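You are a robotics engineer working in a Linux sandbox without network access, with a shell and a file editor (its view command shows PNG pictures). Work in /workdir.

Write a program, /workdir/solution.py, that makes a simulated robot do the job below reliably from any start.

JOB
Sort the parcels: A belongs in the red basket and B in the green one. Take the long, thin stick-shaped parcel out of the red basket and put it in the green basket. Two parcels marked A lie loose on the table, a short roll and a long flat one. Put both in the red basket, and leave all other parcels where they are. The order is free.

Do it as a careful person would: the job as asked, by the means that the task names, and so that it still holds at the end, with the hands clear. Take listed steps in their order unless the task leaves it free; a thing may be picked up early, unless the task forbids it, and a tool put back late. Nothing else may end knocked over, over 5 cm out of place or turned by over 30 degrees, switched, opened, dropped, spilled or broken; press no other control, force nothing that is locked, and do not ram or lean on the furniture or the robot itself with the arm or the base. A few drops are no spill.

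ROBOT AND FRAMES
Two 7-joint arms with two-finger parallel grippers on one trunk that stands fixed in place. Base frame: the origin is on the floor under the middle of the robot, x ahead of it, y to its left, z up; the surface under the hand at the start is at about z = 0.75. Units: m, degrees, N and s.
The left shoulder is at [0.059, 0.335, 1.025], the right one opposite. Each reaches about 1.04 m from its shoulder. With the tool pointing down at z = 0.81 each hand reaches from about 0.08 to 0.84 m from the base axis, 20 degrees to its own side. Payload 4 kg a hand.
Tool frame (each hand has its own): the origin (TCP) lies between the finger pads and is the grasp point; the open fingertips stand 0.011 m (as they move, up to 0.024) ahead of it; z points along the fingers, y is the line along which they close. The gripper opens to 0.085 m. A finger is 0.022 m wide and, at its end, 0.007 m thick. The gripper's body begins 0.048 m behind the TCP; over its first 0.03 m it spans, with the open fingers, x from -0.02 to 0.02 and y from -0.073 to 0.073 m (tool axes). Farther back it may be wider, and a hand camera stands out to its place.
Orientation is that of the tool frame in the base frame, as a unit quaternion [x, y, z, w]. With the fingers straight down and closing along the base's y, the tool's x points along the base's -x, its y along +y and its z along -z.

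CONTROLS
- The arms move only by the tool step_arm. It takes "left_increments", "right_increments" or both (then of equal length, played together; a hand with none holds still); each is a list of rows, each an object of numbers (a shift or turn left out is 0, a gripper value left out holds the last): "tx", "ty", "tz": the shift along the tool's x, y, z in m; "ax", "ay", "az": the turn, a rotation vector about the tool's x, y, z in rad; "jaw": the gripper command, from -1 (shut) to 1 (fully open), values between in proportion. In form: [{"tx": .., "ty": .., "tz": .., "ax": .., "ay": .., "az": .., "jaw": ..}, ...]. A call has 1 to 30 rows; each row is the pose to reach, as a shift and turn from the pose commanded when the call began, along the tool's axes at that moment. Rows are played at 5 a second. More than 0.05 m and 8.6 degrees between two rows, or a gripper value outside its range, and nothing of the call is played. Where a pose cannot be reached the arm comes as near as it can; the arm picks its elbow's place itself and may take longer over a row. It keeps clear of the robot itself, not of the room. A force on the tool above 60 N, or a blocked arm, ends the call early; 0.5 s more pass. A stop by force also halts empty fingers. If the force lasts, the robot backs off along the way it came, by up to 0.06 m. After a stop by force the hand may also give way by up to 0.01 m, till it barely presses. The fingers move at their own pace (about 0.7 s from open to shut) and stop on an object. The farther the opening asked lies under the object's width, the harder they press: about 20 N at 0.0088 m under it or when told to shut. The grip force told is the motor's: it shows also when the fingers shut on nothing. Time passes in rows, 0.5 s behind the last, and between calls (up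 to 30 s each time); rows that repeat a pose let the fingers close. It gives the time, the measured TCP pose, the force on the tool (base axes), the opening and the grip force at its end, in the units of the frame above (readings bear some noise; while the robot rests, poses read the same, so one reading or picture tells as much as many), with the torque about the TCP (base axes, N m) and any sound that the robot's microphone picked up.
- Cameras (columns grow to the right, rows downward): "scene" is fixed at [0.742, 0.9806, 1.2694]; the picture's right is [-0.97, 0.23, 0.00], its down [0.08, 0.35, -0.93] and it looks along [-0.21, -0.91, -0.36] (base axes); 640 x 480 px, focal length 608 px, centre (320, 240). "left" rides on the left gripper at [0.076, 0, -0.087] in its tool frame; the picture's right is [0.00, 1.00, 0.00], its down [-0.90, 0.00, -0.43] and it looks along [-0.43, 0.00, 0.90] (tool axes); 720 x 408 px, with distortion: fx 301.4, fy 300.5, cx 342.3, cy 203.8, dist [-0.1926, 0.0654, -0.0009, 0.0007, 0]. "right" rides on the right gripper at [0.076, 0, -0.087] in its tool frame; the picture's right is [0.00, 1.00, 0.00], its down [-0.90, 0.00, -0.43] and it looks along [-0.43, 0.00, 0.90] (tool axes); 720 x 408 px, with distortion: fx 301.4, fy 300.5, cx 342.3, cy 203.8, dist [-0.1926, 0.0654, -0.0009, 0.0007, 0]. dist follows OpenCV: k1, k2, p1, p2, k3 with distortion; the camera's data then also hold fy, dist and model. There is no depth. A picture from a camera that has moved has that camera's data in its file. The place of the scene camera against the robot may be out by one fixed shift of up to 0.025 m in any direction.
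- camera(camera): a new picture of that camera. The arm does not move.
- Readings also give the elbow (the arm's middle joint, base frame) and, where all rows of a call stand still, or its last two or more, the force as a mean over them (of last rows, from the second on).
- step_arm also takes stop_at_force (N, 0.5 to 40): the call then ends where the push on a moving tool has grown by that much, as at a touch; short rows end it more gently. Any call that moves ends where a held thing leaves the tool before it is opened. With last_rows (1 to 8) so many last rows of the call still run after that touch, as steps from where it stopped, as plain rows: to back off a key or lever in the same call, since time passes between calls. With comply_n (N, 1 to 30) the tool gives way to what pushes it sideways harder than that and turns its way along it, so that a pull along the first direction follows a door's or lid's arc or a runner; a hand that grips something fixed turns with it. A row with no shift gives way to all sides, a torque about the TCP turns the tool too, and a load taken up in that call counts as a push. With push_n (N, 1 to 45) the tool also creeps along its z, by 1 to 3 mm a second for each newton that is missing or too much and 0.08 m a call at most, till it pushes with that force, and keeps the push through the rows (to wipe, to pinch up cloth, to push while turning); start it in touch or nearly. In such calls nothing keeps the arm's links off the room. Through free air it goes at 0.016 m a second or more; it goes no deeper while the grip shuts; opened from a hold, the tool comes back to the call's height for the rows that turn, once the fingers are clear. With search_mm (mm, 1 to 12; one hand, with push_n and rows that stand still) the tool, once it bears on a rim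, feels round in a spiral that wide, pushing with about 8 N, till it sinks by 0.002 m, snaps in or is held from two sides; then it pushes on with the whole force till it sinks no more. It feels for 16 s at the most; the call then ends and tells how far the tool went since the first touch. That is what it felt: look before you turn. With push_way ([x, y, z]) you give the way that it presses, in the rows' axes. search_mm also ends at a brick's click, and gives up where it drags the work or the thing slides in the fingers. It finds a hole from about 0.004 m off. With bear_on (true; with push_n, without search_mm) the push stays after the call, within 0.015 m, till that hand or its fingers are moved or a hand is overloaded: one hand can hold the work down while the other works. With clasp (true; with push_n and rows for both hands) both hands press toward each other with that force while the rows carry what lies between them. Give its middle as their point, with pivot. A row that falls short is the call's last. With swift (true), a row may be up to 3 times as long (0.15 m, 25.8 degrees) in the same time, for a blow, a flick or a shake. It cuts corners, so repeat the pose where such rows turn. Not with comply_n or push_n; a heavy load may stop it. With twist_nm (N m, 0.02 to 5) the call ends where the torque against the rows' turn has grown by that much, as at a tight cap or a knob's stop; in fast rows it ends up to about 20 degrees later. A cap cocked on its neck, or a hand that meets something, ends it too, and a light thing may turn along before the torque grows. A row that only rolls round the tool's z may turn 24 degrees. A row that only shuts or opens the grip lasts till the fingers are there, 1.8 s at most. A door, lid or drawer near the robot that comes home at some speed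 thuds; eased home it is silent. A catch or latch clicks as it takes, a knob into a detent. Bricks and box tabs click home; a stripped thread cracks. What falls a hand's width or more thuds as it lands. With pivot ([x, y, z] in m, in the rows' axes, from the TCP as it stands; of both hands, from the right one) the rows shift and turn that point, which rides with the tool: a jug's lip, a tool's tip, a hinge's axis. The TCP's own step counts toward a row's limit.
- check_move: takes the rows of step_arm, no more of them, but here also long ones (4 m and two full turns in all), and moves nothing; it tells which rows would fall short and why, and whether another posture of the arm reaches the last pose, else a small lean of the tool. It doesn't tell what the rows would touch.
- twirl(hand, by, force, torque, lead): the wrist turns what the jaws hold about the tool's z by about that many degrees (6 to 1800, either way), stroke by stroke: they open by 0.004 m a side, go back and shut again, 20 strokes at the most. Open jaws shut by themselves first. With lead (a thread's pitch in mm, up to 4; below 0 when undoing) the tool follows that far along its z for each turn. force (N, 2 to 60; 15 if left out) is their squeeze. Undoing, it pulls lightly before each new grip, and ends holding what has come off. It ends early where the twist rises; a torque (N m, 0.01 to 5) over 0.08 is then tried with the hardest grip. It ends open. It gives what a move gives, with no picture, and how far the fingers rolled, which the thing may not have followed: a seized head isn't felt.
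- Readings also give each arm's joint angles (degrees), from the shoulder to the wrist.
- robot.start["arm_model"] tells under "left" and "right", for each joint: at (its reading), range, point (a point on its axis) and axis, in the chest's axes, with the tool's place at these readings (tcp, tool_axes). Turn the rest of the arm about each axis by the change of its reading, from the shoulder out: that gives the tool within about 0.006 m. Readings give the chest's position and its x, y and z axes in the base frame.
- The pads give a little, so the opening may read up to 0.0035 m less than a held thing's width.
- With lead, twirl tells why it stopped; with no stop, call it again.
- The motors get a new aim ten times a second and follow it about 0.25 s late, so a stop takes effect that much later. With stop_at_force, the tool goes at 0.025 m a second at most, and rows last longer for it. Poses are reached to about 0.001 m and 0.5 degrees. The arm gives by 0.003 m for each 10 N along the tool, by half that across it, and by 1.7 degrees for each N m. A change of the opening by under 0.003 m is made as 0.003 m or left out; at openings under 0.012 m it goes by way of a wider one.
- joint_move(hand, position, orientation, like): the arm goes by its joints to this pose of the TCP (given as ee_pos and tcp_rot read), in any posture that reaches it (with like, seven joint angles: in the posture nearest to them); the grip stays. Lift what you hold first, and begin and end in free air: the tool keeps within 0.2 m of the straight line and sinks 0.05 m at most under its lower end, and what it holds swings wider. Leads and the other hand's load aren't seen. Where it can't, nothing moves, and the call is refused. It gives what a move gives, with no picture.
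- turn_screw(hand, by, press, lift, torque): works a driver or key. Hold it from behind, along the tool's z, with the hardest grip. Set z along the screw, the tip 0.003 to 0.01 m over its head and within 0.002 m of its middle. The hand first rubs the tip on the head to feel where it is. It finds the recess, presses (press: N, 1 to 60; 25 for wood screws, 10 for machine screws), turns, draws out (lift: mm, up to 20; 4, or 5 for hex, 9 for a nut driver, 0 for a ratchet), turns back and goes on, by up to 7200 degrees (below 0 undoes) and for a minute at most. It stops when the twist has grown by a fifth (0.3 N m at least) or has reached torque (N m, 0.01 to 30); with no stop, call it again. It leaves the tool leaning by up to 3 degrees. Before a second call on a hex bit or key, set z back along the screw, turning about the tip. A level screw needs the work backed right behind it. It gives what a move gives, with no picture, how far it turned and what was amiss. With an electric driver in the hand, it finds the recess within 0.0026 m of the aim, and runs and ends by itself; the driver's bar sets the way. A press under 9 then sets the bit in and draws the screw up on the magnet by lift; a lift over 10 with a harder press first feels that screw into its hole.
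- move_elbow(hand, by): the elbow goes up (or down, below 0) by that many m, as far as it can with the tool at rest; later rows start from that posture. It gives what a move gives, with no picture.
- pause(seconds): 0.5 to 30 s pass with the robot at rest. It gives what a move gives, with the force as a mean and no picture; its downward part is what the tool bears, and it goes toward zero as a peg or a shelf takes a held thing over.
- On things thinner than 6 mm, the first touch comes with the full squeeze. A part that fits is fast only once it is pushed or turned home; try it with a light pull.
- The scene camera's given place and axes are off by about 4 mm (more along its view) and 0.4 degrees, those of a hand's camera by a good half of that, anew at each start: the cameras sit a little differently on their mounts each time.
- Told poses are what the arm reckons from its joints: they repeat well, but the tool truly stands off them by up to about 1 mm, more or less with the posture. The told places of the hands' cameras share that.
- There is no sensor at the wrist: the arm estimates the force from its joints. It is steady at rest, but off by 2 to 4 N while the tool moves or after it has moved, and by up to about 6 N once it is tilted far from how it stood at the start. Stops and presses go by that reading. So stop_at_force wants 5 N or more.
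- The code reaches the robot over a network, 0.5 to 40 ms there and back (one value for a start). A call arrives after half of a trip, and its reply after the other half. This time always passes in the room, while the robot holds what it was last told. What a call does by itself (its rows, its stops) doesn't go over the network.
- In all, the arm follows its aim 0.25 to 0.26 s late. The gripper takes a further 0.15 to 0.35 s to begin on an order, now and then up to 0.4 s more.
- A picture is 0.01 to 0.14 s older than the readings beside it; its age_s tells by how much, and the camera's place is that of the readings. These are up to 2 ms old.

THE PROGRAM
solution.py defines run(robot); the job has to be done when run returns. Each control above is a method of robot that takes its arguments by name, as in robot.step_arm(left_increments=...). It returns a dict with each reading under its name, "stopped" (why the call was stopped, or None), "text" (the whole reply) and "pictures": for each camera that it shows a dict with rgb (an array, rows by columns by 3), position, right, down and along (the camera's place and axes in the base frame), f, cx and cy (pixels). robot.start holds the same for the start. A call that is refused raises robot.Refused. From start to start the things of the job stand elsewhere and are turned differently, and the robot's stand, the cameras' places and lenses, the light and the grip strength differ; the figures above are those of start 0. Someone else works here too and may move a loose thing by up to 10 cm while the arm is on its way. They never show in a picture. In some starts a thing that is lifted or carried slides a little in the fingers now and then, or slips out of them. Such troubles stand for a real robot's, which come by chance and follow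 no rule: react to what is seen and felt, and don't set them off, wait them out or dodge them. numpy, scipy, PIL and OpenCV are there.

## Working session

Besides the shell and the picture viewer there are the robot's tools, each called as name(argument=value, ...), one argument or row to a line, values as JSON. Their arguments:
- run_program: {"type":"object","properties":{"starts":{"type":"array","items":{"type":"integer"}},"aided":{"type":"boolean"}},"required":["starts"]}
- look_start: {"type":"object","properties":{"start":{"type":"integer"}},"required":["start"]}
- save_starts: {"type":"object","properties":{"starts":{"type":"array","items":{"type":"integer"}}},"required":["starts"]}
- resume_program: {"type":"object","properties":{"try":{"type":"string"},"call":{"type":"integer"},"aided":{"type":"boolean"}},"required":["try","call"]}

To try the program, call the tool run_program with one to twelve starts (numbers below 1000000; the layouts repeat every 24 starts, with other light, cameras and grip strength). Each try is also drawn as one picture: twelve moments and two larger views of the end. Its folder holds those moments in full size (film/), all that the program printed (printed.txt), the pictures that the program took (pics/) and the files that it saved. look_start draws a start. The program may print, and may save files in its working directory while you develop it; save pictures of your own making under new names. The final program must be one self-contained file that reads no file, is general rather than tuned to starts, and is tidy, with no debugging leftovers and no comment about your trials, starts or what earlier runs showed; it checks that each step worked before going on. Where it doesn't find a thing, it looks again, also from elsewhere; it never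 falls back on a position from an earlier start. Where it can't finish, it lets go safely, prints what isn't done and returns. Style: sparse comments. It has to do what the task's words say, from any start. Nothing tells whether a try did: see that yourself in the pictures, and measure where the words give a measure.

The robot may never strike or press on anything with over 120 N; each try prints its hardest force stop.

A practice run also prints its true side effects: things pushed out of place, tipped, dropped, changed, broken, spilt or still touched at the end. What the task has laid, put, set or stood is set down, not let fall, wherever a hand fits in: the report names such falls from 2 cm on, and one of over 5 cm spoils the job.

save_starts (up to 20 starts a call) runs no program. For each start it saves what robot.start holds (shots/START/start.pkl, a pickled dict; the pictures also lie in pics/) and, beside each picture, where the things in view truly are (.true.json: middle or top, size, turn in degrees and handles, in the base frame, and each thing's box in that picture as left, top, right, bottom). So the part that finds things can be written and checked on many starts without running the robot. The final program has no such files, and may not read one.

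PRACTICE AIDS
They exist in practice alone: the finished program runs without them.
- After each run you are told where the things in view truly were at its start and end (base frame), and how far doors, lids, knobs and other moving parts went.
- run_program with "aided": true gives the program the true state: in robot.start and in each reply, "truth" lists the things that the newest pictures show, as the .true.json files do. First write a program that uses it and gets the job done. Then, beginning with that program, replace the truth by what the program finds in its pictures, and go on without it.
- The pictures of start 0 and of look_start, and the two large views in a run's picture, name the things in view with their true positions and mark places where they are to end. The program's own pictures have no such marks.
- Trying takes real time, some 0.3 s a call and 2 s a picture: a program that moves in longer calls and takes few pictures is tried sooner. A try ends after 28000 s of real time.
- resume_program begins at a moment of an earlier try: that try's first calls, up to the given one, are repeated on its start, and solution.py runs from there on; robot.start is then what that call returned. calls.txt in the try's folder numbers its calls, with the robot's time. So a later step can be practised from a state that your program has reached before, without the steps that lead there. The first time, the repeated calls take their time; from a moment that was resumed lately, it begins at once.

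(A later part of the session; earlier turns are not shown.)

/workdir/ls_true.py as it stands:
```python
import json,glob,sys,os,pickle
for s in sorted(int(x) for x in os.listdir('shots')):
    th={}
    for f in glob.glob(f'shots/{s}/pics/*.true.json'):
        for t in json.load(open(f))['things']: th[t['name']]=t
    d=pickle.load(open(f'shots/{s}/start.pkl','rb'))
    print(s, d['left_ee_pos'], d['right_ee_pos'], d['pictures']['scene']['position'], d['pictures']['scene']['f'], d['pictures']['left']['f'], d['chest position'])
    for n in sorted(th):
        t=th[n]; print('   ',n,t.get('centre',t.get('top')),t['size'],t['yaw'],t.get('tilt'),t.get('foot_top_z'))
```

```bash
cd /workdir; sed -i "s/t\['size'\],t\['yaw'\]/t.get('size',t),t.get('yaw')/" ls_true.py; python3 ls_true.py; python3 -c "
import cv2,numpy as np
for c in ['scene','left','right']:
  for g in range(4):
    im=[cv2.imread(f'shots/{s}/pics/000_{c}.png') for s in range(g*6,g*6+6)]
    if c=='scene': m=np.vstack([np.hstack(im[i*3:i*3+3]) for i in range(2)])
    else: m=np.vstack([np.hstack(im[i*2:i*2+2]) for i in range(3)])
    cv2.imwrite(f'/tmp/m_{c}{g}.png',m)
im=[cv2.resize(cv2.imread(f'shots/{s}/pics/000_scene.png')[100:],None,fx=.62,fy=.62,interpolation=cv2.INTER_AREA) for s in range(4,24)]
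cv2.imwrite('/tmp/all.png',np.vstack([np.hstack(im[i*4:i*4+4]) for i in range(5)]))
"
```

```text
0 [0.42, 0.1869, 1.1278] [0.4318, -0.1579, 1.1084] [0.742  0.9806 1.2694] 608.5 301.4 [0.0001, -0.0001, 1.0249]
    green basket [0.876, -0.257, 0.754] [0.32, 0.244] -131.0 None None
    long flat parcel [0.402, 0.092, 0.76] [0.227, 0.091, 0.02] -83.0 0 [0.75, 0.77]
    red basket [0.763, 0.195, 0.754] [0.32, 0.244] -91.0 None None
    short roll parcel [0.537, -0.15, 0.761] [0.107, 0.029, 0.022] -106.0 0 [0.75, 0.772]
    thin stick parcel [0.744, 0.134, 0.766] [0.183, 0.029, 0.024] -20.0 180 [0.754, 0.778]
1 [0.3967, 0.2323, 1.1808] [0.4443, -0.1187, 1.1261] [0.1159 0.8253 1.1662] 655.0 301.4 [0.0, -0.0001, 1.0249]
    green basket [0.802, -0.244, 0.754] [0.32, 0.244] -72.0 None None
    long flat parcel [0.484, 0.158, 0.76] [0.227, 0.091, 0.02] -169.0 0 [0.75, 0.77]
    red basket [0.813, 0.195, 0.754] [0.32, 0.244] -91.0 None None
    short roll parcel [0.487, -0.098, 0.761] [0.107, 0.029, 0.022] -47.0 0 [0.75, 0.772]
    thin stick parcel [0.794, 0.134, 0.766] [0.183, 0.029, 0.024] -20.0 180 [0.754, 0.778]
2 [0.5024, 0.3755, 1.1015] [0.3696, -0.0696, 1.1636] [0.3746 1.0822 1.1344] 564.9 301.4 [0.0001, -0.0, 1.0248]
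    big parcel [0.774, 0.297, 0.786] [0.19, 0.126, 0.064] -92.0 180 [0.754, 0.818]
    green basket [0.622, -0.364, 0.754] [0.32, 0.244] -20.0 None None
    long flat parcel [0.389, 0.433, 0.76] [0.227, 0.091, 0.02] 88.0 0 [0.75, 0.77]
    red basket [0.713, 0.245, 0.81] [0.394, 0.314, 0.12] -91.0 0 [0.75, 0.87]
    short roll parcel [0.479, -0.006, 0.761] [0.107, 0.029, 0.022] -108.0 0 [0.75, 0.772]
    small flat parcel [0.63, 0.313, 0.761] [0.105, 0.055, 0.015] -109.0 180 [0.754, 0.769]
    square parcel [0.648, 0.126, 0.77] [0.077, 0.073, 0.032] -96.0 180 [0.754, 0.786]
    thin stick parcel [0.694, 0.184, 0.766] [0.183, 0.029, 0.024] -20.0 180 [0.754, 0.778]
3 [0.4312, 0.3321, 1.1242] [0.4452, -0.1145, 1.1281] [0.6309 1.0685 1.4219] 567.1 301.4 [0.0001, 0.0, 1.0248]
    green basket [0.808, -0.243, 0.754] [0.32, 0.244] -39.0 None None
    long flat parcel [0.425, 0.421, 0.76] [0.227, 0.091, 0.02] 45.0 0 [0.75, 0.77]
    red basket [0.763, 0.245, 0.754] [0.32, 0.244] -91.0 None None
    short roll parcel [0.38, -0.057, 0.761] [0.107, 0.029, 0.022] 128.0 0 [0.75, 0.772]
    small flat parcel [0.68, 0.313, 0.761] [0.105, 0.055, 0.015] -109.0 180 [0.754, 0.769]
    thin stick parcel [0.744, 0.184, 0.766] [0.183, 0.029, 0.024] -20.0 180 [0.754, 0.778]
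4 [0.3588, 0.1122, 1.1749] [0.4227, -0.1806, 1.1392] [0.75   0.833  1.2522] 536.2 301.4 [-0.0002, 0.0, 1.0248]
    green basket [0.689, -0.413, 0.754] [0.32, 0.244] 161.0 None None
    long flat parcel [0.488, 0.068, 0.76] [0.227, 0.091, 0.02] -80.0 0 [0.75, 0.77]
    red basket [0.763, 0.145, 0.754] [0.32, 0.244] -91.0 None None
    short roll parcel [0.427, -0.142, 0.761] [0.107, 0.029, 0.022] -143.0 0 [0.75, 0.772]
    thin stick parcel [0.744, 0.084, 0.766] [0.183, 0.029, 0.024] -20.0 180 [0.754, 0.778]
5 [0.4493, 0.3059, 1.0826] [0.3543, -0.127, 1.1554] [0.1581 1.076  1.2414] 527.6 301.4 [0.0001, 0.0, 1.0249]
    green basket [0.751, -0.323, 0.754] [0.32, 0.244] -161.0 None None
    left drawer of the table [0.548, 0.31, 0.655] {'name': 'left drawer of the table', 'centre': [0.548, 0.31, 0.655], 'handles': [[0.357, 0.31, 0.665]], 'moves': 'slides', 'axis': [-1.0, 0.0, 0.0], 'now': 0.0, 'shut_open': [0.0, 0.31]} None None None
    long flat parcel [0.473, 0.507, 0.76] [0.227, 0.091, 0.02] 60.0 0 [0.75, 0.77]
    red basket [0.763, 0.195, 0.81] [0.394, 0.314, 0.12] -91.0 0 [0.75, 0.87]
    short roll parcel [0.678, -0.059, 0.761] [0.107, 0.029, 0.022] 52.0 0 [0.75, 0.772]
    small flat parcel [0.68, 0.263, 0.761] [0.105, 0.055, 0.015] -109.0 180 [0.754, 0.769]
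    thin stick parcel [0.744, 0.134, 0.766] [0.183, 0.029, 0.024] -20.0 180 [0.754, 0.778]
6 [0.4696, 0.4158, 1.0896] [0.4543, -0.0723, 1.0864] [0.4243 1.4947 1.294 ] 659.4 301.4 [-0.0001, -0.0, 1.025]
    green basket [0.902, -0.195, 0.754] [0.32, 0.244] -59.0 None None
    long flat parcel [0.473, 0.454, 0.76] [0.227, 0.091, 0.02] -77.0 0 [0.75, 0.77]
    red basket [0.813, 0.245, 0.754] [0.32, 0.244] -91.0 None None
    short roll parcel [0.58, 0.149, 0.761] [0.107, 0.029, 0.022] 75.0 0 [0.75, 0.772]
    small flat parcel [0.73, 0.313, 0.761] [0.105, 0.055, 0.015] -109.0 180 [0.754, 0.769]
    thin stick parcel [0.794, 0.184, 0.766] [0.183, 0.029, 0.024] -20.0 180 [0.754, 0.778]
7 [0.4043, 0.2183, 1.1642] [0.44, -0.1336, 1.1336] [0.148  0.8277 1.1229] 507.0 301.4 [-0.0, 0.0001, 1.0247]
    green basket [0.549, -0.285, 0.81] [0.394, 0.314, 0.12] 5.0 0 [0.75, 0.87]
    long flat parcel [0.463, 0.312, 0.76] [0.227, 0.091, 0.02] -36.0 0 [0.75, 0.77]
    parcel 2041 4531 [0.449, -0.235, 0.775] [0.102, 0.073, 0.042] 9.0 0 [0.754, 0.796]
    parcel 4253 8915 [0.459, -0.35, 0.771] [0.109, 0.06, 0.034] 2.0 0 [0.754, 0.788]
    red basket [0.763, 0.195, 0.754] [0.32, 0.244] -91.0 None None
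    short roll parcel [0.45, -0.012, 0.761] [0.107, 0.029, 0.022] -126.0 0 [0.75, 0.772]
    thin stick parcel [0.744, 0.134, 0.766] [0.183, 0.029, 0.024] -20.0 180 [0.754, 0.778]
8 [0.4132, 0.2024, 1.161] [0.4236, -0.1784, 1.1016] [0.2039 0.8515 1.2915] 507.1 301.4 [0.0002, -0.0002, 1.0249]
    long flat parcel [0.55, 0.315, 0.76] [0.227, 0.091, 0.02] -87.0 0 [0.75, 0.77]
    red basket [0.763, 0.146, 0.754] [0.32, 0.244] -91.0 None None
    short roll parcel [0.583, 0.032, 0.761] [0.107, 0.029, 0.022] -81.0 0 [0.75, 0.772]
    thin stick parcel [0.744, 0.084, 0.766] [0.183, 0.029, 0.024] -20.0 180 [0.754, 0.778]
9 [0.543, 0.0199, 1.1068] [0.3402, -0.3096, 1.1873] [0.6456 0.7801 1.3235] 479.5 301.4 [-0.0001, -0.0, 1.0248]
    big parcel [0.774, 0.197, 0.786] [0.19, 0.126, 0.064] -92.0 180 [0.754, 0.818]
    green basket [0.671, -0.537, 0.754] [0.32, 0.244] -92.0 None None
    long flat parcel [0.434, -0.14, 0.76] [0.227, 0.091, 0.02] 101.0 0 [0.75, 0.77]
    red basket [0.713, 0.145, 0.81] [0.394, 0.314, 0.12] -91.0 0 [0.75, 0.87]
    short roll parcel [0.463, -0.506, 0.761] [0.107, 0.029, 0.022] 95.0 0 [0.75, 0.772]
    small flat parcel [0.63, 0.213, 0.761] [0.105, 0.055, 0.015] -109.0 180 [0.754, 0.769]
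    square parcel [0.648, 0.026, 0.77] [0.077, 0.073, 0.032] -96.0 180 [0.754, 0.786]
    thin stick parcel [0.694, 0.084, 0.766] [0.183, 0.029, 0.024] -20.0 180 [0.754, 0.778]
    tiny parcel [0.734, 0.019, 0.761] [0.073, 0.033, 0.014] -2.0 180 [0.754, 0.768]
10 [0.3614, 0.2847, 1.1407] [0.3764, -0.0058, 1.1212] [0.0913 1.1479 1.2864] 498.0 301.4 [-0.0001, 0.0001, 1.0249]
    green basket [0.81, -0.153, 0.754] [0.32, 0.244] 91.0 None None
    long flat parcel [0.382, 0.582, 0.76] [0.227, 0.091, 0.02] 138.0 0 [0.75, 0.77]
    red basket [0.713, 0.245, 0.754] [0.32, 0.244] -91.0 None None
    short roll parcel [0.446, 0.03, 0.761] [0.107, 0.029, 0.022] -36.0 0 [0.75, 0.772]
    thin stick parcel [0.694, 0.184, 0.766] [0.183, 0.029, 0.024] -20.0 180 [0.754, 0.778]
11 [0.4223, 0.1832, 1.1006] [0.4212, -0.1868, 1.1403] [0.7254 0.9418 1.2445] 546.4 301.4 [-0.0001, -0.0001, 1.0246]
    green basket [0.703, -0.402, 0.754] [0.32, 0.244] 76.0 None None
    long flat parcel [0.406, 0.199, 0.76] [0.227, 0.091, 0.02] 150.0 0 [0.75, 0.77]
    red basket [0.713, 0.245, 0.81] [0.394, 0.314, 0.12] -91.0 0 [0.75, 0.87]
    short roll parcel [0.323, -0.164, 0.761] [0.107, 0.029, 0.022] 60.0 0 [0.75, 0.772]
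    small flat parcel [0.63, 0.313, 0.761] [0.105, 0.055, 0.015] -109.0 180 [0.754, 0.769]
    square parcel [0.648, 0.126, 0.77] [0.077, 0.073, 0.032] -96.0 180 [0.754, 0.786]
    thin stick parcel [0.694, 0.184, 0.766] [0.183, 0.029, 0.024] -20.0 180 [0.754, 0.778]
12 [0.4074, 0.2128, 1.173] [0.4157, -0.1965, 1.1203] [0.7304 0.883  1.3507] 551.3 301.4 [0.0, -0.0, 1.0248]
    green basket [0.769, -0.386, 0.754] [0.32, 0.244] 0.0 None None
    long flat parcel [0.499, 0.286, 0.76] [0.227, 0.091, 0.02] 31.0 0 [0.75, 0.77]
    red basket [0.813, 0.145, 0.754] [0.32, 0.244] -91.0 None None
    short roll parcel [0.528, 0.02, 0.761] [0.107, 0.029, 0.022] 55.0 0 [0.75, 0.772]
    thin stick parcel [0.794, 0.084, 0.766] [0.183, 0.029, 0.024] -20.0 180 [0.754, 0.778]
13 [0.3934, 0.2384, 1.1476] [0.4409, -0.1307, 1.0606] [0.1135 1.2244 1.4432] 659.4 301.4 [0.0002, -0.0, 1.0248]
    green basket [0.771, -0.43, 0.754] [0.32, 0.244] -86.0 None None
    long flat parcel [0.503, 0.32, 0.76] [0.227, 0.091, 0.02] -75.0 0 [0.75, 0.77]
    parcel 4253 8915 [0.707, -0.339, 0.771] [0.109, 0.06, 0.034] -89.0 0 [0.754, 0.788]
    red basket [0.763, 0.246, 0.754] [0.32, 0.244] -91.0 None None
    right drawer of the table [0.548, -0.24, 0.655] {'name': 'right drawer of the table', 'centre': [0.548, -0.24, 0.655], 'handles': [[0.357, -0.24, 0.665]], 'moves': 'slides', 'axis': [-1.0, 0.0, 0.0], 'now': 0.0, 'shut_open': [0.0, 0.31]} None None None
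    short roll parcel [0.423, -0.15, 0.761] [0.107, 0.029, 0.022] 33.0 0 [0.75, 0.772]
    thin stick parcel [0.744, 0.184, 0.766] [0.183, 0.029, 0.024] -20.0 180 [0.754, 0.778]
14 [0.3399, 0.5398, 1.1536] [0.3433, -0.1543, 1.1723] [0.5859 1.4525 1.304 ] 659.4 301.4 [-0.0, 0.0001, 1.0248]
    green basket [0.838, -0.375, 0.754] [0.32, 0.244] 174.0 None None
    long flat parcel [0.491, 0.121, 0.76] [0.227, 0.091, 0.02] 119.0 0 [0.75, 0.77]
    red basket [0.763, 0.196, 0.754] [0.32, 0.244] -91.0 None None
    short roll parcel [0.444, -0.449, 0.761] [0.107, 0.029, 0.022] 171.0 0 [0.75, 0.772]
    thin stick parcel [0.744, 0.134, 0.766] [0.183, 0.029, 0.024] -20.0 180 [0.754, 0.778]
15 [0.4905, 0.4896, 1.089] [0.3715, -0.0615, 1.1415] [0.359  1.1379 1.2566] 539.7 301.4 [0.0, -0.0003, 1.0248]
    green basket [0.78, -0.265, 0.754] [0.32, 0.244] 117.0 None None
    long flat parcel [0.401, 0.515, 0.76] [0.227, 0.091, 0.02] 20.0 0 [0.75, 0.77]
    red basket [0.713, 0.245, 0.81] [0.394, 0.314, 0.12] -91.0 0 [0.75, 0.87]
    short roll parcel [0.476, 0.237, 0.761] [0.107, 0.029, 0.022] 80.0 0 [0.75, 0.772]
    small flat parcel [0.63, 0.313, 0.761] [0.105, 0.055, 0.015] -109.0 180 [0.754, 0.769]
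    thin stick parcel [0.694, 0.184, 0.766] [0.183, 0.029, 0.024] -20.0 180 [0.754, 0.778]
16 [0.3848, 0.2519, 1.1844] [0.3643, -0.0937, 1.1688] [0.3788 1.0169 1.2636] 569.7 301.4 [0.0002, -0.0, 1.0247]
    green basket [0.851, -0.258, 0.754] [0.32, 0.244] -78.0 None None
    long flat parcel [0.41, 0.322, 0.76] [0.227, 0.091, 0.02] -71.0 0 [0.75, 0.77]
    red basket [0.713, 0.195, 0.754] [0.32, 0.244] -91.0 None None
    short roll parcel [0.543, -0.009, 0.761] [0.107, 0.029, 0.022] -143.0 0 [0.75, 0.772]
    thin stick parcel [0.694, 0.134, 0.766] [0.183, 0.029, 0.024] -20.0 180 [0.754, 0.778]
17 [0.3963, 0.2329, 1.1383] [0.4448, -0.1155, 1.0873] [0.2455 0.9424 1.233 ] 606.3 301.4 [-0.0, 0.0, 1.0248]
    green basket [0.842, -0.213, 0.754] [0.32, 0.244] -43.0 None None
    long flat parcel [0.508, 0.257, 0.76] [0.227, 0.091, 0.02] -84.0 0 [0.75, 0.77]
    parcel 4253 8915 [0.734, -0.19, 0.771] [0.109, 0.06, 0.034] -46.0 0 [0.754, 0.788]
    red basket [0.763, 0.246, 0.754] [0.32, 0.244] -91.0 None None
    short roll parcel [0.457, 0.022, 0.761] [0.107, 0.029, 0.022] -67.0 0 [0.75, 0.772]
    thin stick parcel [0.744, 0.184, 0.766] [0.183, 0.029, 0.024] -20.0 180 [0.754, 0.778]
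18 [0.4668, 0.5756, 1.0614] [0.3999, -0.2276, 1.1431] [0.0431 0.9745 1.2634] 659.4 301.4 [0.0001, 0.0, 1.0247]
    green basket [0.851, -0.465, 0.754] [0.32, 0.244] 133.0 None None
    long flat parcel [0.445, -0.091, 0.76] [0.227, 0.091, 0.02] 46.0 0 [0.75, 0.77]
    red basket [0.763, 0.146, 0.754] [0.32, 0.244] -91.0 None None
    short roll parcel [0.468, -0.377, 0.761] [0.107, 0.029, 0.022] -21.0 0 [0.75, 0.772]
    thin stick parcel [0.744, 0.084, 0.766] [0.183, 0.029, 0.024] -20.0 180 [0.754, 0.778]
19 [0.4269, 0.1714, 1.1045] [0.3955, -0.2349, 1.1399] [0.2639 0.9763 1.2809] 525.5 301.4 [-0.0, -0.0, 1.0248]
    green basket [0.864, -0.398, 0.754] [0.32, 0.244] 74.0 None None
    long flat parcel [0.519, 0.362, 0.76] [0.227, 0.091, 0.02] -139.0 0 [0.75, 0.77]
    red basket [0.763, 0.145, 0.754] [0.32, 0.244] -91.0 None None
    short roll parcel [0.446, -0.335, 0.761] [0.107, 0.029, 0.022] -84.0 0 [0.75, 0.772]
    small flat parcel [0.68, 0.213, 0.761] [0.105, 0.055, 0.015] -109.0 180 [0.754, 0.769]
    thin stick parcel [0.744, 0.084, 0.766] [0.183, 0.029, 0.024] -20.0 180 [0.754, 0.778]
20 [0.444, 0.1195, 1.0871] [0.4108, -0.2069, 1.1687] [0.1955 0.8654 1.2963] 576.7 301.4 [0.0001, 0.0001, 1.0248]
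    green basket [0.797, -0.315, 0.754] [0.32, 0.244] 32.0 None None
    long flat parcel [0.438, 0.078, 0.76] [0.227, 0.091, 0.02] 103.0 0 [0.75, 0.77]
    red basket [0.713, 0.195, 0.81] [0.394, 0.314, 0.12] -91.0 0 [0.75, 0.87]
    short roll parcel [0.414, -0.378, 0.761] [0.107, 0.029, 0.022] -92.0 0 [0.75, 0.772]
    small flat parcel [0.63, 0.263, 0.761] [0.105, 0.055, 0.015] -109.0 180 [0.754, 0.769]
    square parcel [0.648, 0.076, 0.77] [0.077, 0.073, 0.032] -96.0 180 [0.754, 0.786]
    thin stick parcel [0.694, 0.134, 0.766] [0.183, 0.029, 0.024] -20.0 180 [0.754, 0.778]
    tiny parcel [0.734, 0.069, 0.761] [0.073, 0.033, 0.014] -2.0 180 [0.754, 0.768]
21 [0.4004, 0.2255, 1.1531] [0.4367, -0.1425, 1.1025] [0.0307 0.7571 1.3202] 593.4 301.4 [0.0001, -0.0001, 1.0247]
    green basket [0.873, -0.214, 0.754] [0.32, 0.244] 82.0 None None
    long flat parcel [0.445, 0.163, 0.76] [0.227, 0.091, 0.02] -174.0 0 [0.75, 0.77]
    red basket [0.763, 0.195, 0.754] [0.32, 0.244] -91.0 None None
    short roll parcel [0.551, -0.2, 0.761] [0.107, 0.029, 0.022] -84.0 0 [0.75, 0.772]
    thin stick parcel [0.744, 0.134, 0.766] [0.183, 0.029, 0.024] -20.0 180 [0.754, 0.778]
22 [0.4108, 0.2059, 1.1003] [0.4404, -0.1327, 1.1265] [0.4704 1.1527 1.4074] 472.4 301.4 [0.0, 0.0, 1.0249]
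    green basket [0.752, -0.225, 0.754] [0.32, 0.244] 0.0 None None
    long flat parcel [0.49, 0.566, 0.76] [0.227, 0.091, 0.02] -80.0 0 [0.75, 0.77]
    parcel 2041 4531 [0.657, -0.167, 0.775] [0.102, 0.073, 0.042] 4.0 0 [0.754, 0.796]
    parcel 4253 8915 [0.657, -0.282, 0.771] [0.109, 0.06, 0.034] -3.0 0 [0.754, 0.788]
    red basket [0.763, 0.195, 0.754] [0.32, 0.244] -91.0 None None
    short roll parcel [0.49, -0.176, 0.761] [0.107, 0.029, 0.022] 65.0 0 [0.75, 0.772]
    small flat parcel [0.68, 0.263, 0.761] [0.105, 0.055, 0.015] -109.0 180 [0.754, 0.769]
    thin stick parcel [0.744, 0.134, 0.766] [0.183, 0.029, 0.024] -20.0 180 [0.754, 0.778]
23 [0.3975, 0.231, 1.1343] [0.4133, -0.2026, 1.0857] [-0.0137  0.7442  1.2551] 580.3 301.4 [0.0, -0.0001, 1.0248]
    green basket [0.743, -0.274, 0.81] [0.394, 0.314, 0.12] -89.0 0 [0.75, 0.87]
    long flat parcel [0.494, 0.283, 0.76] [0.227, 0.091, 0.02] 96.0 0 [0.75, 0.77]
    parcel 4253 8915 [0.684, -0.18, 0.771] [0.109, 0.06, 0.034] -92.0 0 [0.754, 0.788]
    red basket [0.713, 0.195, 0.754] [0.32, 0.244] -91.0 None None
    right drawer of the table [0.498, -0.29, 0.655] {'name': 'right drawer of the table', 'centre': [0.498, -0.29, 0.655], 'handles': [[0.307, -0.29, 0.665]], 'moves': 'slides', 'axis': [-1.0, 0.0, 0.0], 'now': 0.0, 'shut_open': [0.0, 0.31]} None None None
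    short roll parcel [0.501, -0.226, 0.761] [0.107, 0.029, 0.022] 49.0 0 [0.75, 0.772]
    small flat parcel [0.63, 0.263, 0.761] [0.105, 0.055, 0.015] -109.0 180 [0.754, 0.769]
    thin stick parcel [0.694, 0.134, 0.766] [0.183, 0.029, 0.024] -20.0 180 [0.754, 0.778]
```

View /tmp/all.png

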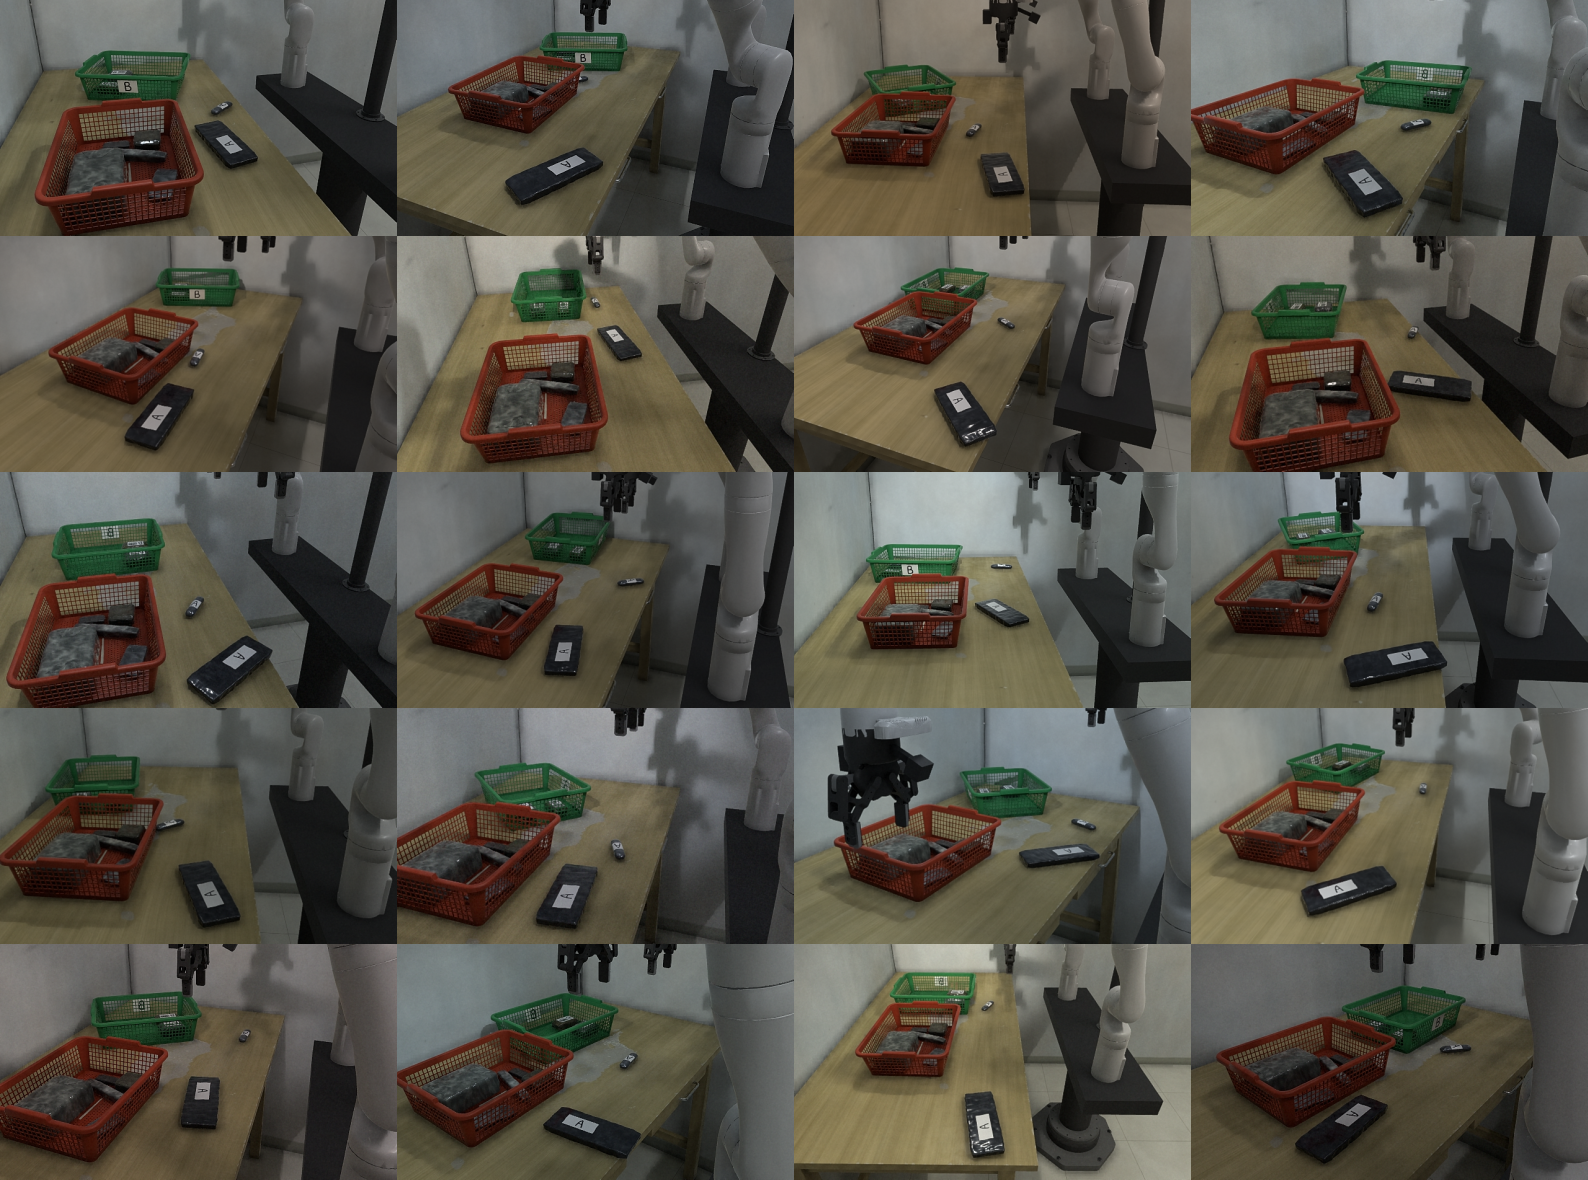

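```bash
cd /workdir; mkdir -p dev; cat > dev/util.py <<'E'
import json,glob,pickle,numpy as np,cv2
def load(s):
    th={}
    for f in glob.glob(f'/workdir/shots/{s}/pics/*.true.json'):
        for t in json.load(open(f))['things']: th[t['name']]=t
    return pickle.load(open(f'/workdir/shots/{s}/start.pkl','rb')),th
def loadpic(p):
    c=json.load(open(p[:-4]+'.json')); c['rgb']=cv2.imread(p)[:,:,::-1].copy()
    for k in ('position','right','down','along'): c[k]=np.array(c[k])
    return c
def project(c,P):
    d=np.asarray(P,float)-c['position']
    z=d@c['along']; zz=np.maximum(z,1e-3); x=d@c['right']/zz; y=d@c['down']/zz
    if c.get('dist') is not None:
        k1,k2,p1,p2,k3=c['dist']; r2=x*x+y*y
        k=1+r2*(k1+r2*(k2+r2*k3))
        x,y=x*k+2*p1*x*y+p2*(r2+2*x*x), y*k+p1*(r2+2*y*y)+2*p2*x*y
    u=c['f']*x+c['cx']; v=c.get('fy',c['f'])*y+c['cy']
    return np.stack([np.where(z>1e-3,u,-1e4),np.where(z>1e-3,v,-1e4)],-1)
def ortho(c,ctr,yaw,L,W,z,res):
    a=np.arange(-L/2,L/2,res); b=np.arange(W/2,-W/2,-res)
    A,B=np.meshgrid(a,b); cs,sn=np.cos(np.radians(yaw)),np.sin(np.radians(yaw))
    P=np.stack([ctr[0]+A*cs-B*sn,ctr[1]+A*sn+B*cs,np.full_like(A,z)],-1)
    uv=np.clip(project(c,P),-1e4,1e4).astype(np.float32)
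    return cv2.remap(np.ascontiguousarray(c['rgb'][:,:,::-1]),uv[...,0],uv[...,1],cv2.INTER_CUBIC)
def tile(ims,n):
    ims=list(ims)
    while len(ims)%n: ims.append(np.zeros_like(ims[0]))
    return np.vstack([np.hstack(ims[i:i+n]) for i in range(0,len(ims),n)])
E
cd dev; python3 -c "
from util import *
ims=[]
for s in [0,3,4,7,11,12,15,17,20,21,23,1]:
    d,th=load(s); t=th['long flat parcel']
    im=ortho(d['pictures']['left'],t['centre'],t['yaw'],.28,.14,.762,.0005)
    im=np.clip(im*1.5,0,255).astype(np.uint8)
    cv2.rectangle(im,(280-227,140-91),(280+227,140+91),(0,255,0),1)
    for k in(-85,85): cv2.line(im,(0,140+k),(560,140+k),(0,0,255),1)
    ims.append(im)
cv2.imwrite('/tmp/a.png',tile(ims,3))
"
```

```text
(no output)
```

View /tmp/a.png

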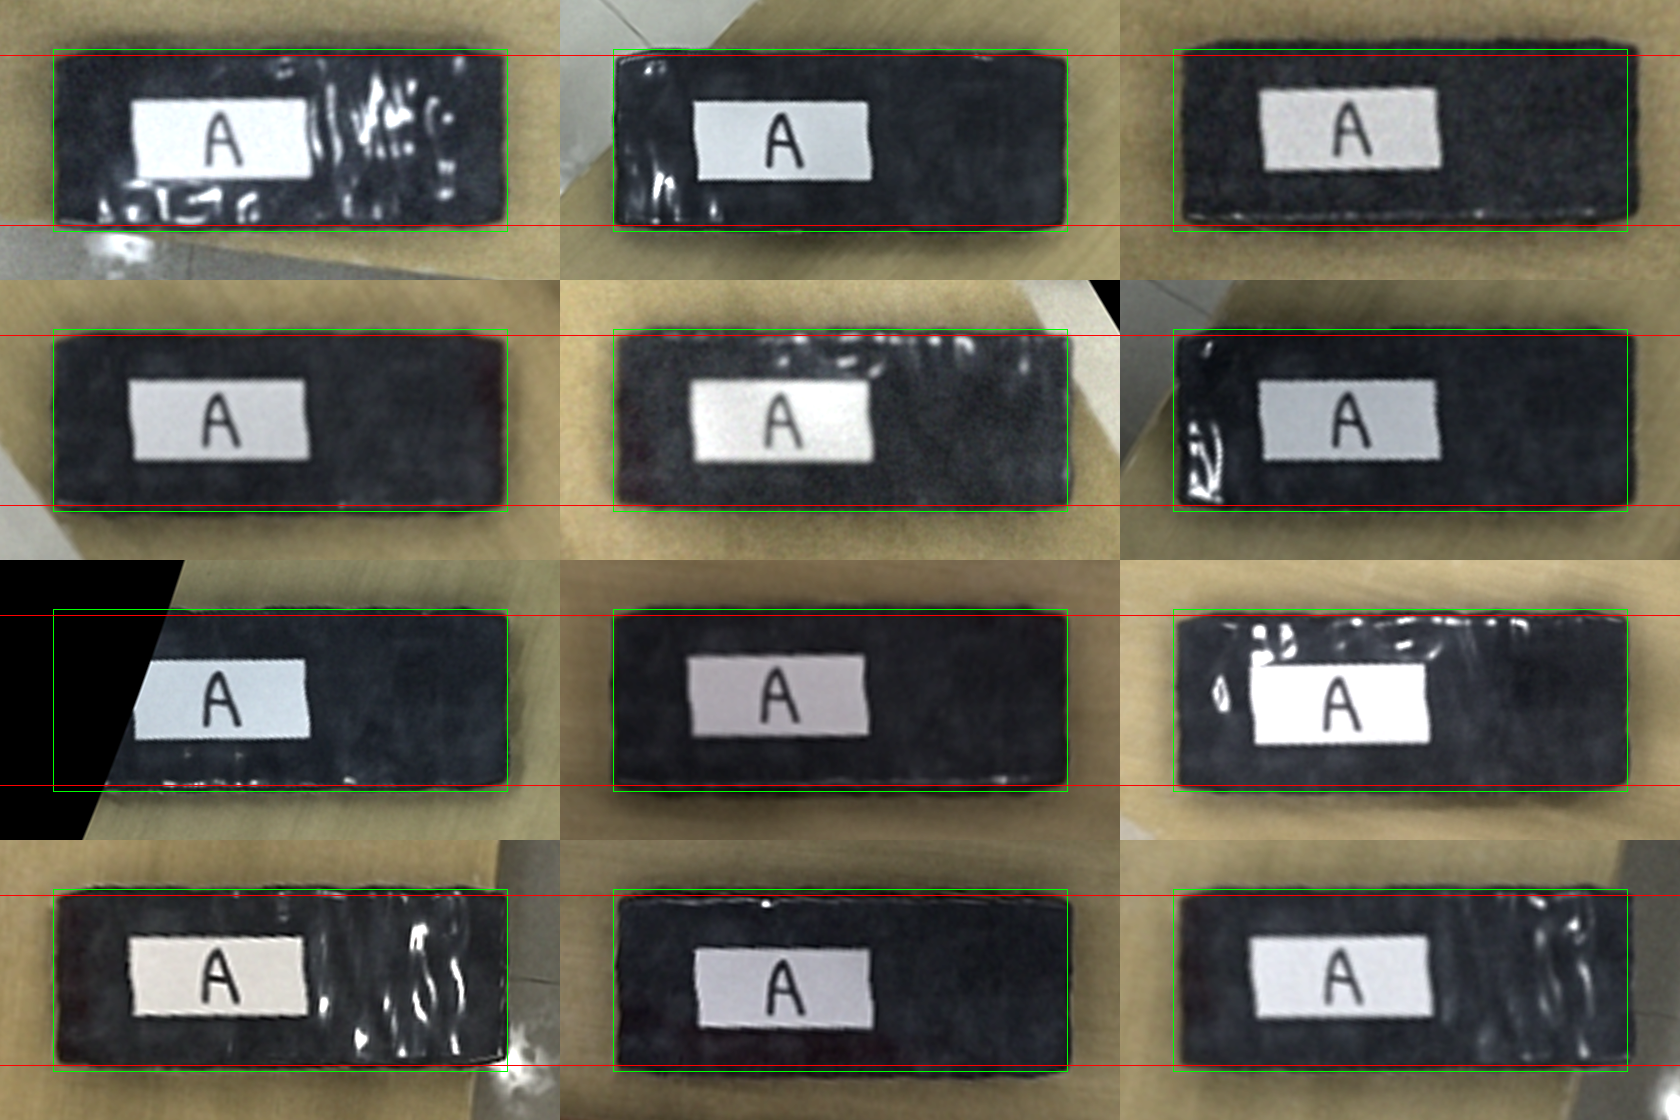

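```bash
cd /workdir; cat > dev/base.py <<'E'
import time, numpy as np, cv2
from scipy.spatial.transform import Rotation as Rot
def ori(yaw, lean=0., toward=0.):
    a=np.radians(yaw); b=np.radians(toward)
    R=np.array([[np.cos(a),np.sin(a),0],[np.sin(a),-np.cos(a),0],[0,0,-1]])
    return Rot.from_rotvec(np.radians(lean)*np.array([np.sin(b),-np.cos(b),0])).as_matrix()@R
class B:
    def __init__(s,robot):
        s.r=robot; s.last=robot.start; s.truth={}; s.note(robot.start)
    def note(s,o):
        if 'left_ee_pos' in o: s.last=o
        for t in o.get('truth',[]) or []: s.truth[t['name']]=t
        return o
    def pose(s,h): return np.array(s.last[h+'_ee_pos']),Rot.from_quat(s.last[h+'_tcp_rot']).as_matrix()
    def show(s,tag,o=None):
        o=o or s.last
        print(tag,'t',o['t'],'stop',o['stopped'],list(o['pictures']))
        for h in('left','right'): print('    ',h,o[h+'_ee_pos'],'F',o[h+'_force'],'w',o[h+'_width'],o[h+'_finger_force'],o[h+'_joint angles'])
    def go(s,step=.04,turn=8,hold=0,**kw):
        tg={h:kw.pop(h) for h in('left','right') if h in kw}
        n=1;D={}
        for h,t in tg.items():
            p,R=s.pose(h); d=R.T@(np.array(t[0])-p) if t[0] is not None else np.zeros(3); w=Rot.from_matrix(R.T@t[1]).as_rotvec() if t[1] is not None else np.zeros(3)
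            D[h]=d,w; n=max(n,int(np.ceil(np.linalg.norm(d)/step)),int(np.ceil(np.degrees(np.linalg.norm(w))/turn)))
        n=min(n,30-hold)
        for h,(d,w) in D.items():
            rows=[dict(zip(('tx','ty','tz','ax','ay','az'),map(float,np.r_[d,w]*min(1,k/n)))) for k in range(1,n+1+hold)]
            if len(tg[h])>2:
                for r in rows: r['jaw']=tg[h][2]/.0425-1
            kw[h+'_increments']=rows
        return s.note(s.r.step_arm(**kw))
    def cam(s,c): return s.note(s.r.camera(camera=c))
E
cat dev/base.py - > solution.py <<'E'
def run(robot):
    b=B(robot)
    print(robot.start['truth'])
    red=np.array(b.truth['red basket'].get('top') or b.truth['red basket']['centre'])
    gr=np.array(b.truth['green basket'].get('top') or b.truth['green basket']['centre'])
    t0=time.time()
    o=b.go(left=([.45,.3,1.1],ori(-90)),right=([.45,-.3,1.1],ori(90))); print(time.time()-t0, o['text'], o.keys()); b.show('a')
    o=b.go(left=([.45,.3,1.15],ori(0,25)),right=([.45,-.3,1.15],ori(0,25))); b.show('b')
    t0=time.time();o=b.cam('left'); print(time.time()-t0,o['text'],o.keys()); b.cam('right')
    for dx,dy,z in((-.04,0,.98),(-.04,.05,.98),(-.04,-.05,.98),(-.09,0,.98),(-.06,-.05,.9)):
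        b.go(left=([red[0]+dx,red[1]+dy,z],ori(0,30)),right=([gr[0]+dx,gr[1]+dy,z],ori(0,30))); b.show('v')
        b.cam('left');b.cam('right')
    f=b.truth['long flat parcel']; c=np.array(f['centre']); yaw=(f['yaw']+180)%180-90
    b.go(left=([c[0],c[1],.95],ori(yaw)),right=([.45,-.3,1.1],ori(0)))
    b.go(left=([c[0],c[1],.80],ori(yaw))); b.show('hover'); b.cam('left')
    o=b.go(left=([c[0],c[1],.76],ori(yaw)),step=.004,stop_at_force=6); b.show('touch'); print(o['text'])
    b.cam('scene'); print(b.truth['long flat parcel'])
    z=b.pose('left')[0][2]
    o=b.go(left=([red[0]-.28,red[1],z],ori(-30)),step=.01,turn=4,push_n=8); b.show('drag'); print(o['text'])
    b.cam('scene'); print(b.truth['long flat parcel'])
    o=b.go(left=([red[0]-.28,red[1],z],ori(-1)),step=.01,turn=4,push_n=8); b.show('drag')
    b.cam('scene'); print(b.truth['long flat parcel'])
    b.go(left=([red[0]-.28,red[1],.92],ori(0)));b.cam('left')
E
```

```text
(no output)
```

run_program(
  starts=[0],
  aided=true,
)

```text
start 0: the program ran to its end; ended at 30 s after 30 calls; force stops 0; side effects: none; picture: runs/003_start0/film.png
truly, at the start (base frame, m): thin stick parcel middle [0.744, 0.134, 0.766], turned -20.0 degrees; green basket top [0.876, -0.257, 0.754], turned -131.0 degrees; long flat parcel middle [0.402, 0.092, 0.76], turned -83.0 degrees; red basket top [0.763, 0.195, 0.754], turned -91.0 degrees; short roll parcel middle [0.537, -0.15, 0.761], turned -106.0 degrees
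truly, at the end (base frame, m): thin stick parcel middle [0.744, 0.134, 0.766], turned -20.0 degrees; green basket top [0.876, -0.257, 0.754], turned -131.0 degrees; long flat parcel middle [0.484, 0.195, 0.76], turned -92.0 degrees; red basket top [0.763, 0.195, 0.754], turned -91.0 degrees; short roll parcel middle [0.537, -0.15, 0.761], turned -106.0 degrees; small flat parcel middle [0.68, 0.263, 0.761], turned -109.0 degrees; square parcel middle [0.698, 0.076, 0.77], turned -96.0 degrees; red basket middle [0.763, 0.195, 0.81], turned -91.0 degrees; tiny parcel middle [0.784, 0.069, 0.761], turned -2.0 degrees; big parcel middle [0.824, 0.247, 0.786], turned -92.0 degrees
]
left_width: 0.0851
left_finger_force: 0.0
left_joint angles: [19.4, 39.7, -22.0, 111.2, 25.6, 33.8, -65.2]
left_elbow: [0.314, 0.247, 1.3498]
right_ee_pos: [0.4518, -0.2997, 1.1003]
right_tcp_rot: [1.0, 0.002, -0.001, -0.001]
right_force: [-0.8, -0.6, 0.1]
right_wrist_torque: [-0.09, -0.15, -0.22]
right_width: 0.0851
right_finger_force: 0.1
right_joint angles: [-13.4, 12.4, -22.5, 83.5, 4.7, 85.1, -8.8]
right_elbow: [0.144, -0.3559, 1.436]
left joints allow a turn about the tool's z of: [280.0, -190.0]
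chest position: [0.0001, -0.0001, 1.0249]
chest axes: [[1.0, 0.0, 0.0], [0.0, 1.0, 0.0], [0.0, 0.0, 1.0]]
stopped in row 7 (left hand): the force on the tool changed by as much as was asked; the commanded pose now lies on the row's line, as far along as the tool got
{'name': 'long flat parcel', 'centre': [0.402, 0.092, 0.76], 'size': [0.227, 0.091, 0.02], 'yaw': -83.0, 'tilt': 0, 'foot_top_z': [0.75, 0.77]}
drag t 26.2 stop None []
     left [0.4839, 0.1929, 0.7807] F [-0.8, -1.4, 9.4] w 0.0855 0.2 [-3.8, 44.9, -32.9, 105.1, 35.8, 40.8, -19.6]
     right [0.4516, -0.2999, 1.1004] F [-0.9, -0.5, 0.2] w 0.0851 0.0 [-13.4, 12.4, -22.5, 83.5, 4.6, 85.1, -8.8]
t: 26.2
left_ee_pos: [0.4839, 0.1929, 0.7807]
left_tcp_rot: [0.966, -0.258, 0.0, 0.001]
left_force: [-0.8, -1.4, 9.4]
left_wrist_torque: [0.05, 0.03, 0.13]
left_width: 0.0855
left_finger_force: 0.2
left_joint angles: [-3.8, 44.9, -32.9, 105.1, 35.8, 40.8, -19.6]
left_elbow: [0.3531, 0.356, 1.3251]
right_ee_pos: [0.4516, -0.2999, 1.1004]
right_tcp_rot: [1.0, 0.002, -0.001, -0.001]
right_force: [-0.9, -0.5, 0.2]
right_wrist_torque: [-0.11, -0.16, -0.23]
right_width: 0.0851
right_finger_force: 0.0
right_joint angles: [-13.4, 12.4, -22.5, 83.5, 4.6, 85.1, -8.8]
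right_elbow: [0.144, -0.3559, 1.436]
left joints allow a turn about the tool's z of: [220.0, -240.0]
chest position: [-0.0001, -0.0002, 1.0249]
chest axes: [[1.0, 0.0, 0.0002], [0.0, 1.0, 0.0001], [-0.0002, -0.0001, 1.0]]
{'name': 'long flat parcel', 'centre': [0.483, 0.192, 0.76], 'size': [0.227, 0.091, 0.02], 'yaw': -119.0, 'tilt': 0, 'foot_top_z': [0.75, 0.77]}
drag t 28.6 stop None []
     left [0.4838, 0.1964, 0.7807] F [0.1, 0.1, 7.5] w 0.0855 0.3 [0.9, 42.6, -24.8, 105.6, 27.6, 37.9, -40.9]
     right [0.4518, -0.2998, 1.1003] F [-0.5, -0.4, -0.4] w 0.0851 0.1 [-13.4, 12.4, -22.5, 83.5, 4.7, 85.1, -8.8]
{'name': 'long flat parcel', 'centre': [0.484, 0.195, 0.76], 'size': [0.227, 0.091, 0.02], 'yaw': -92.0, 'tilt': 0, 'foot_top_z': [0.75, 0.77]}
```

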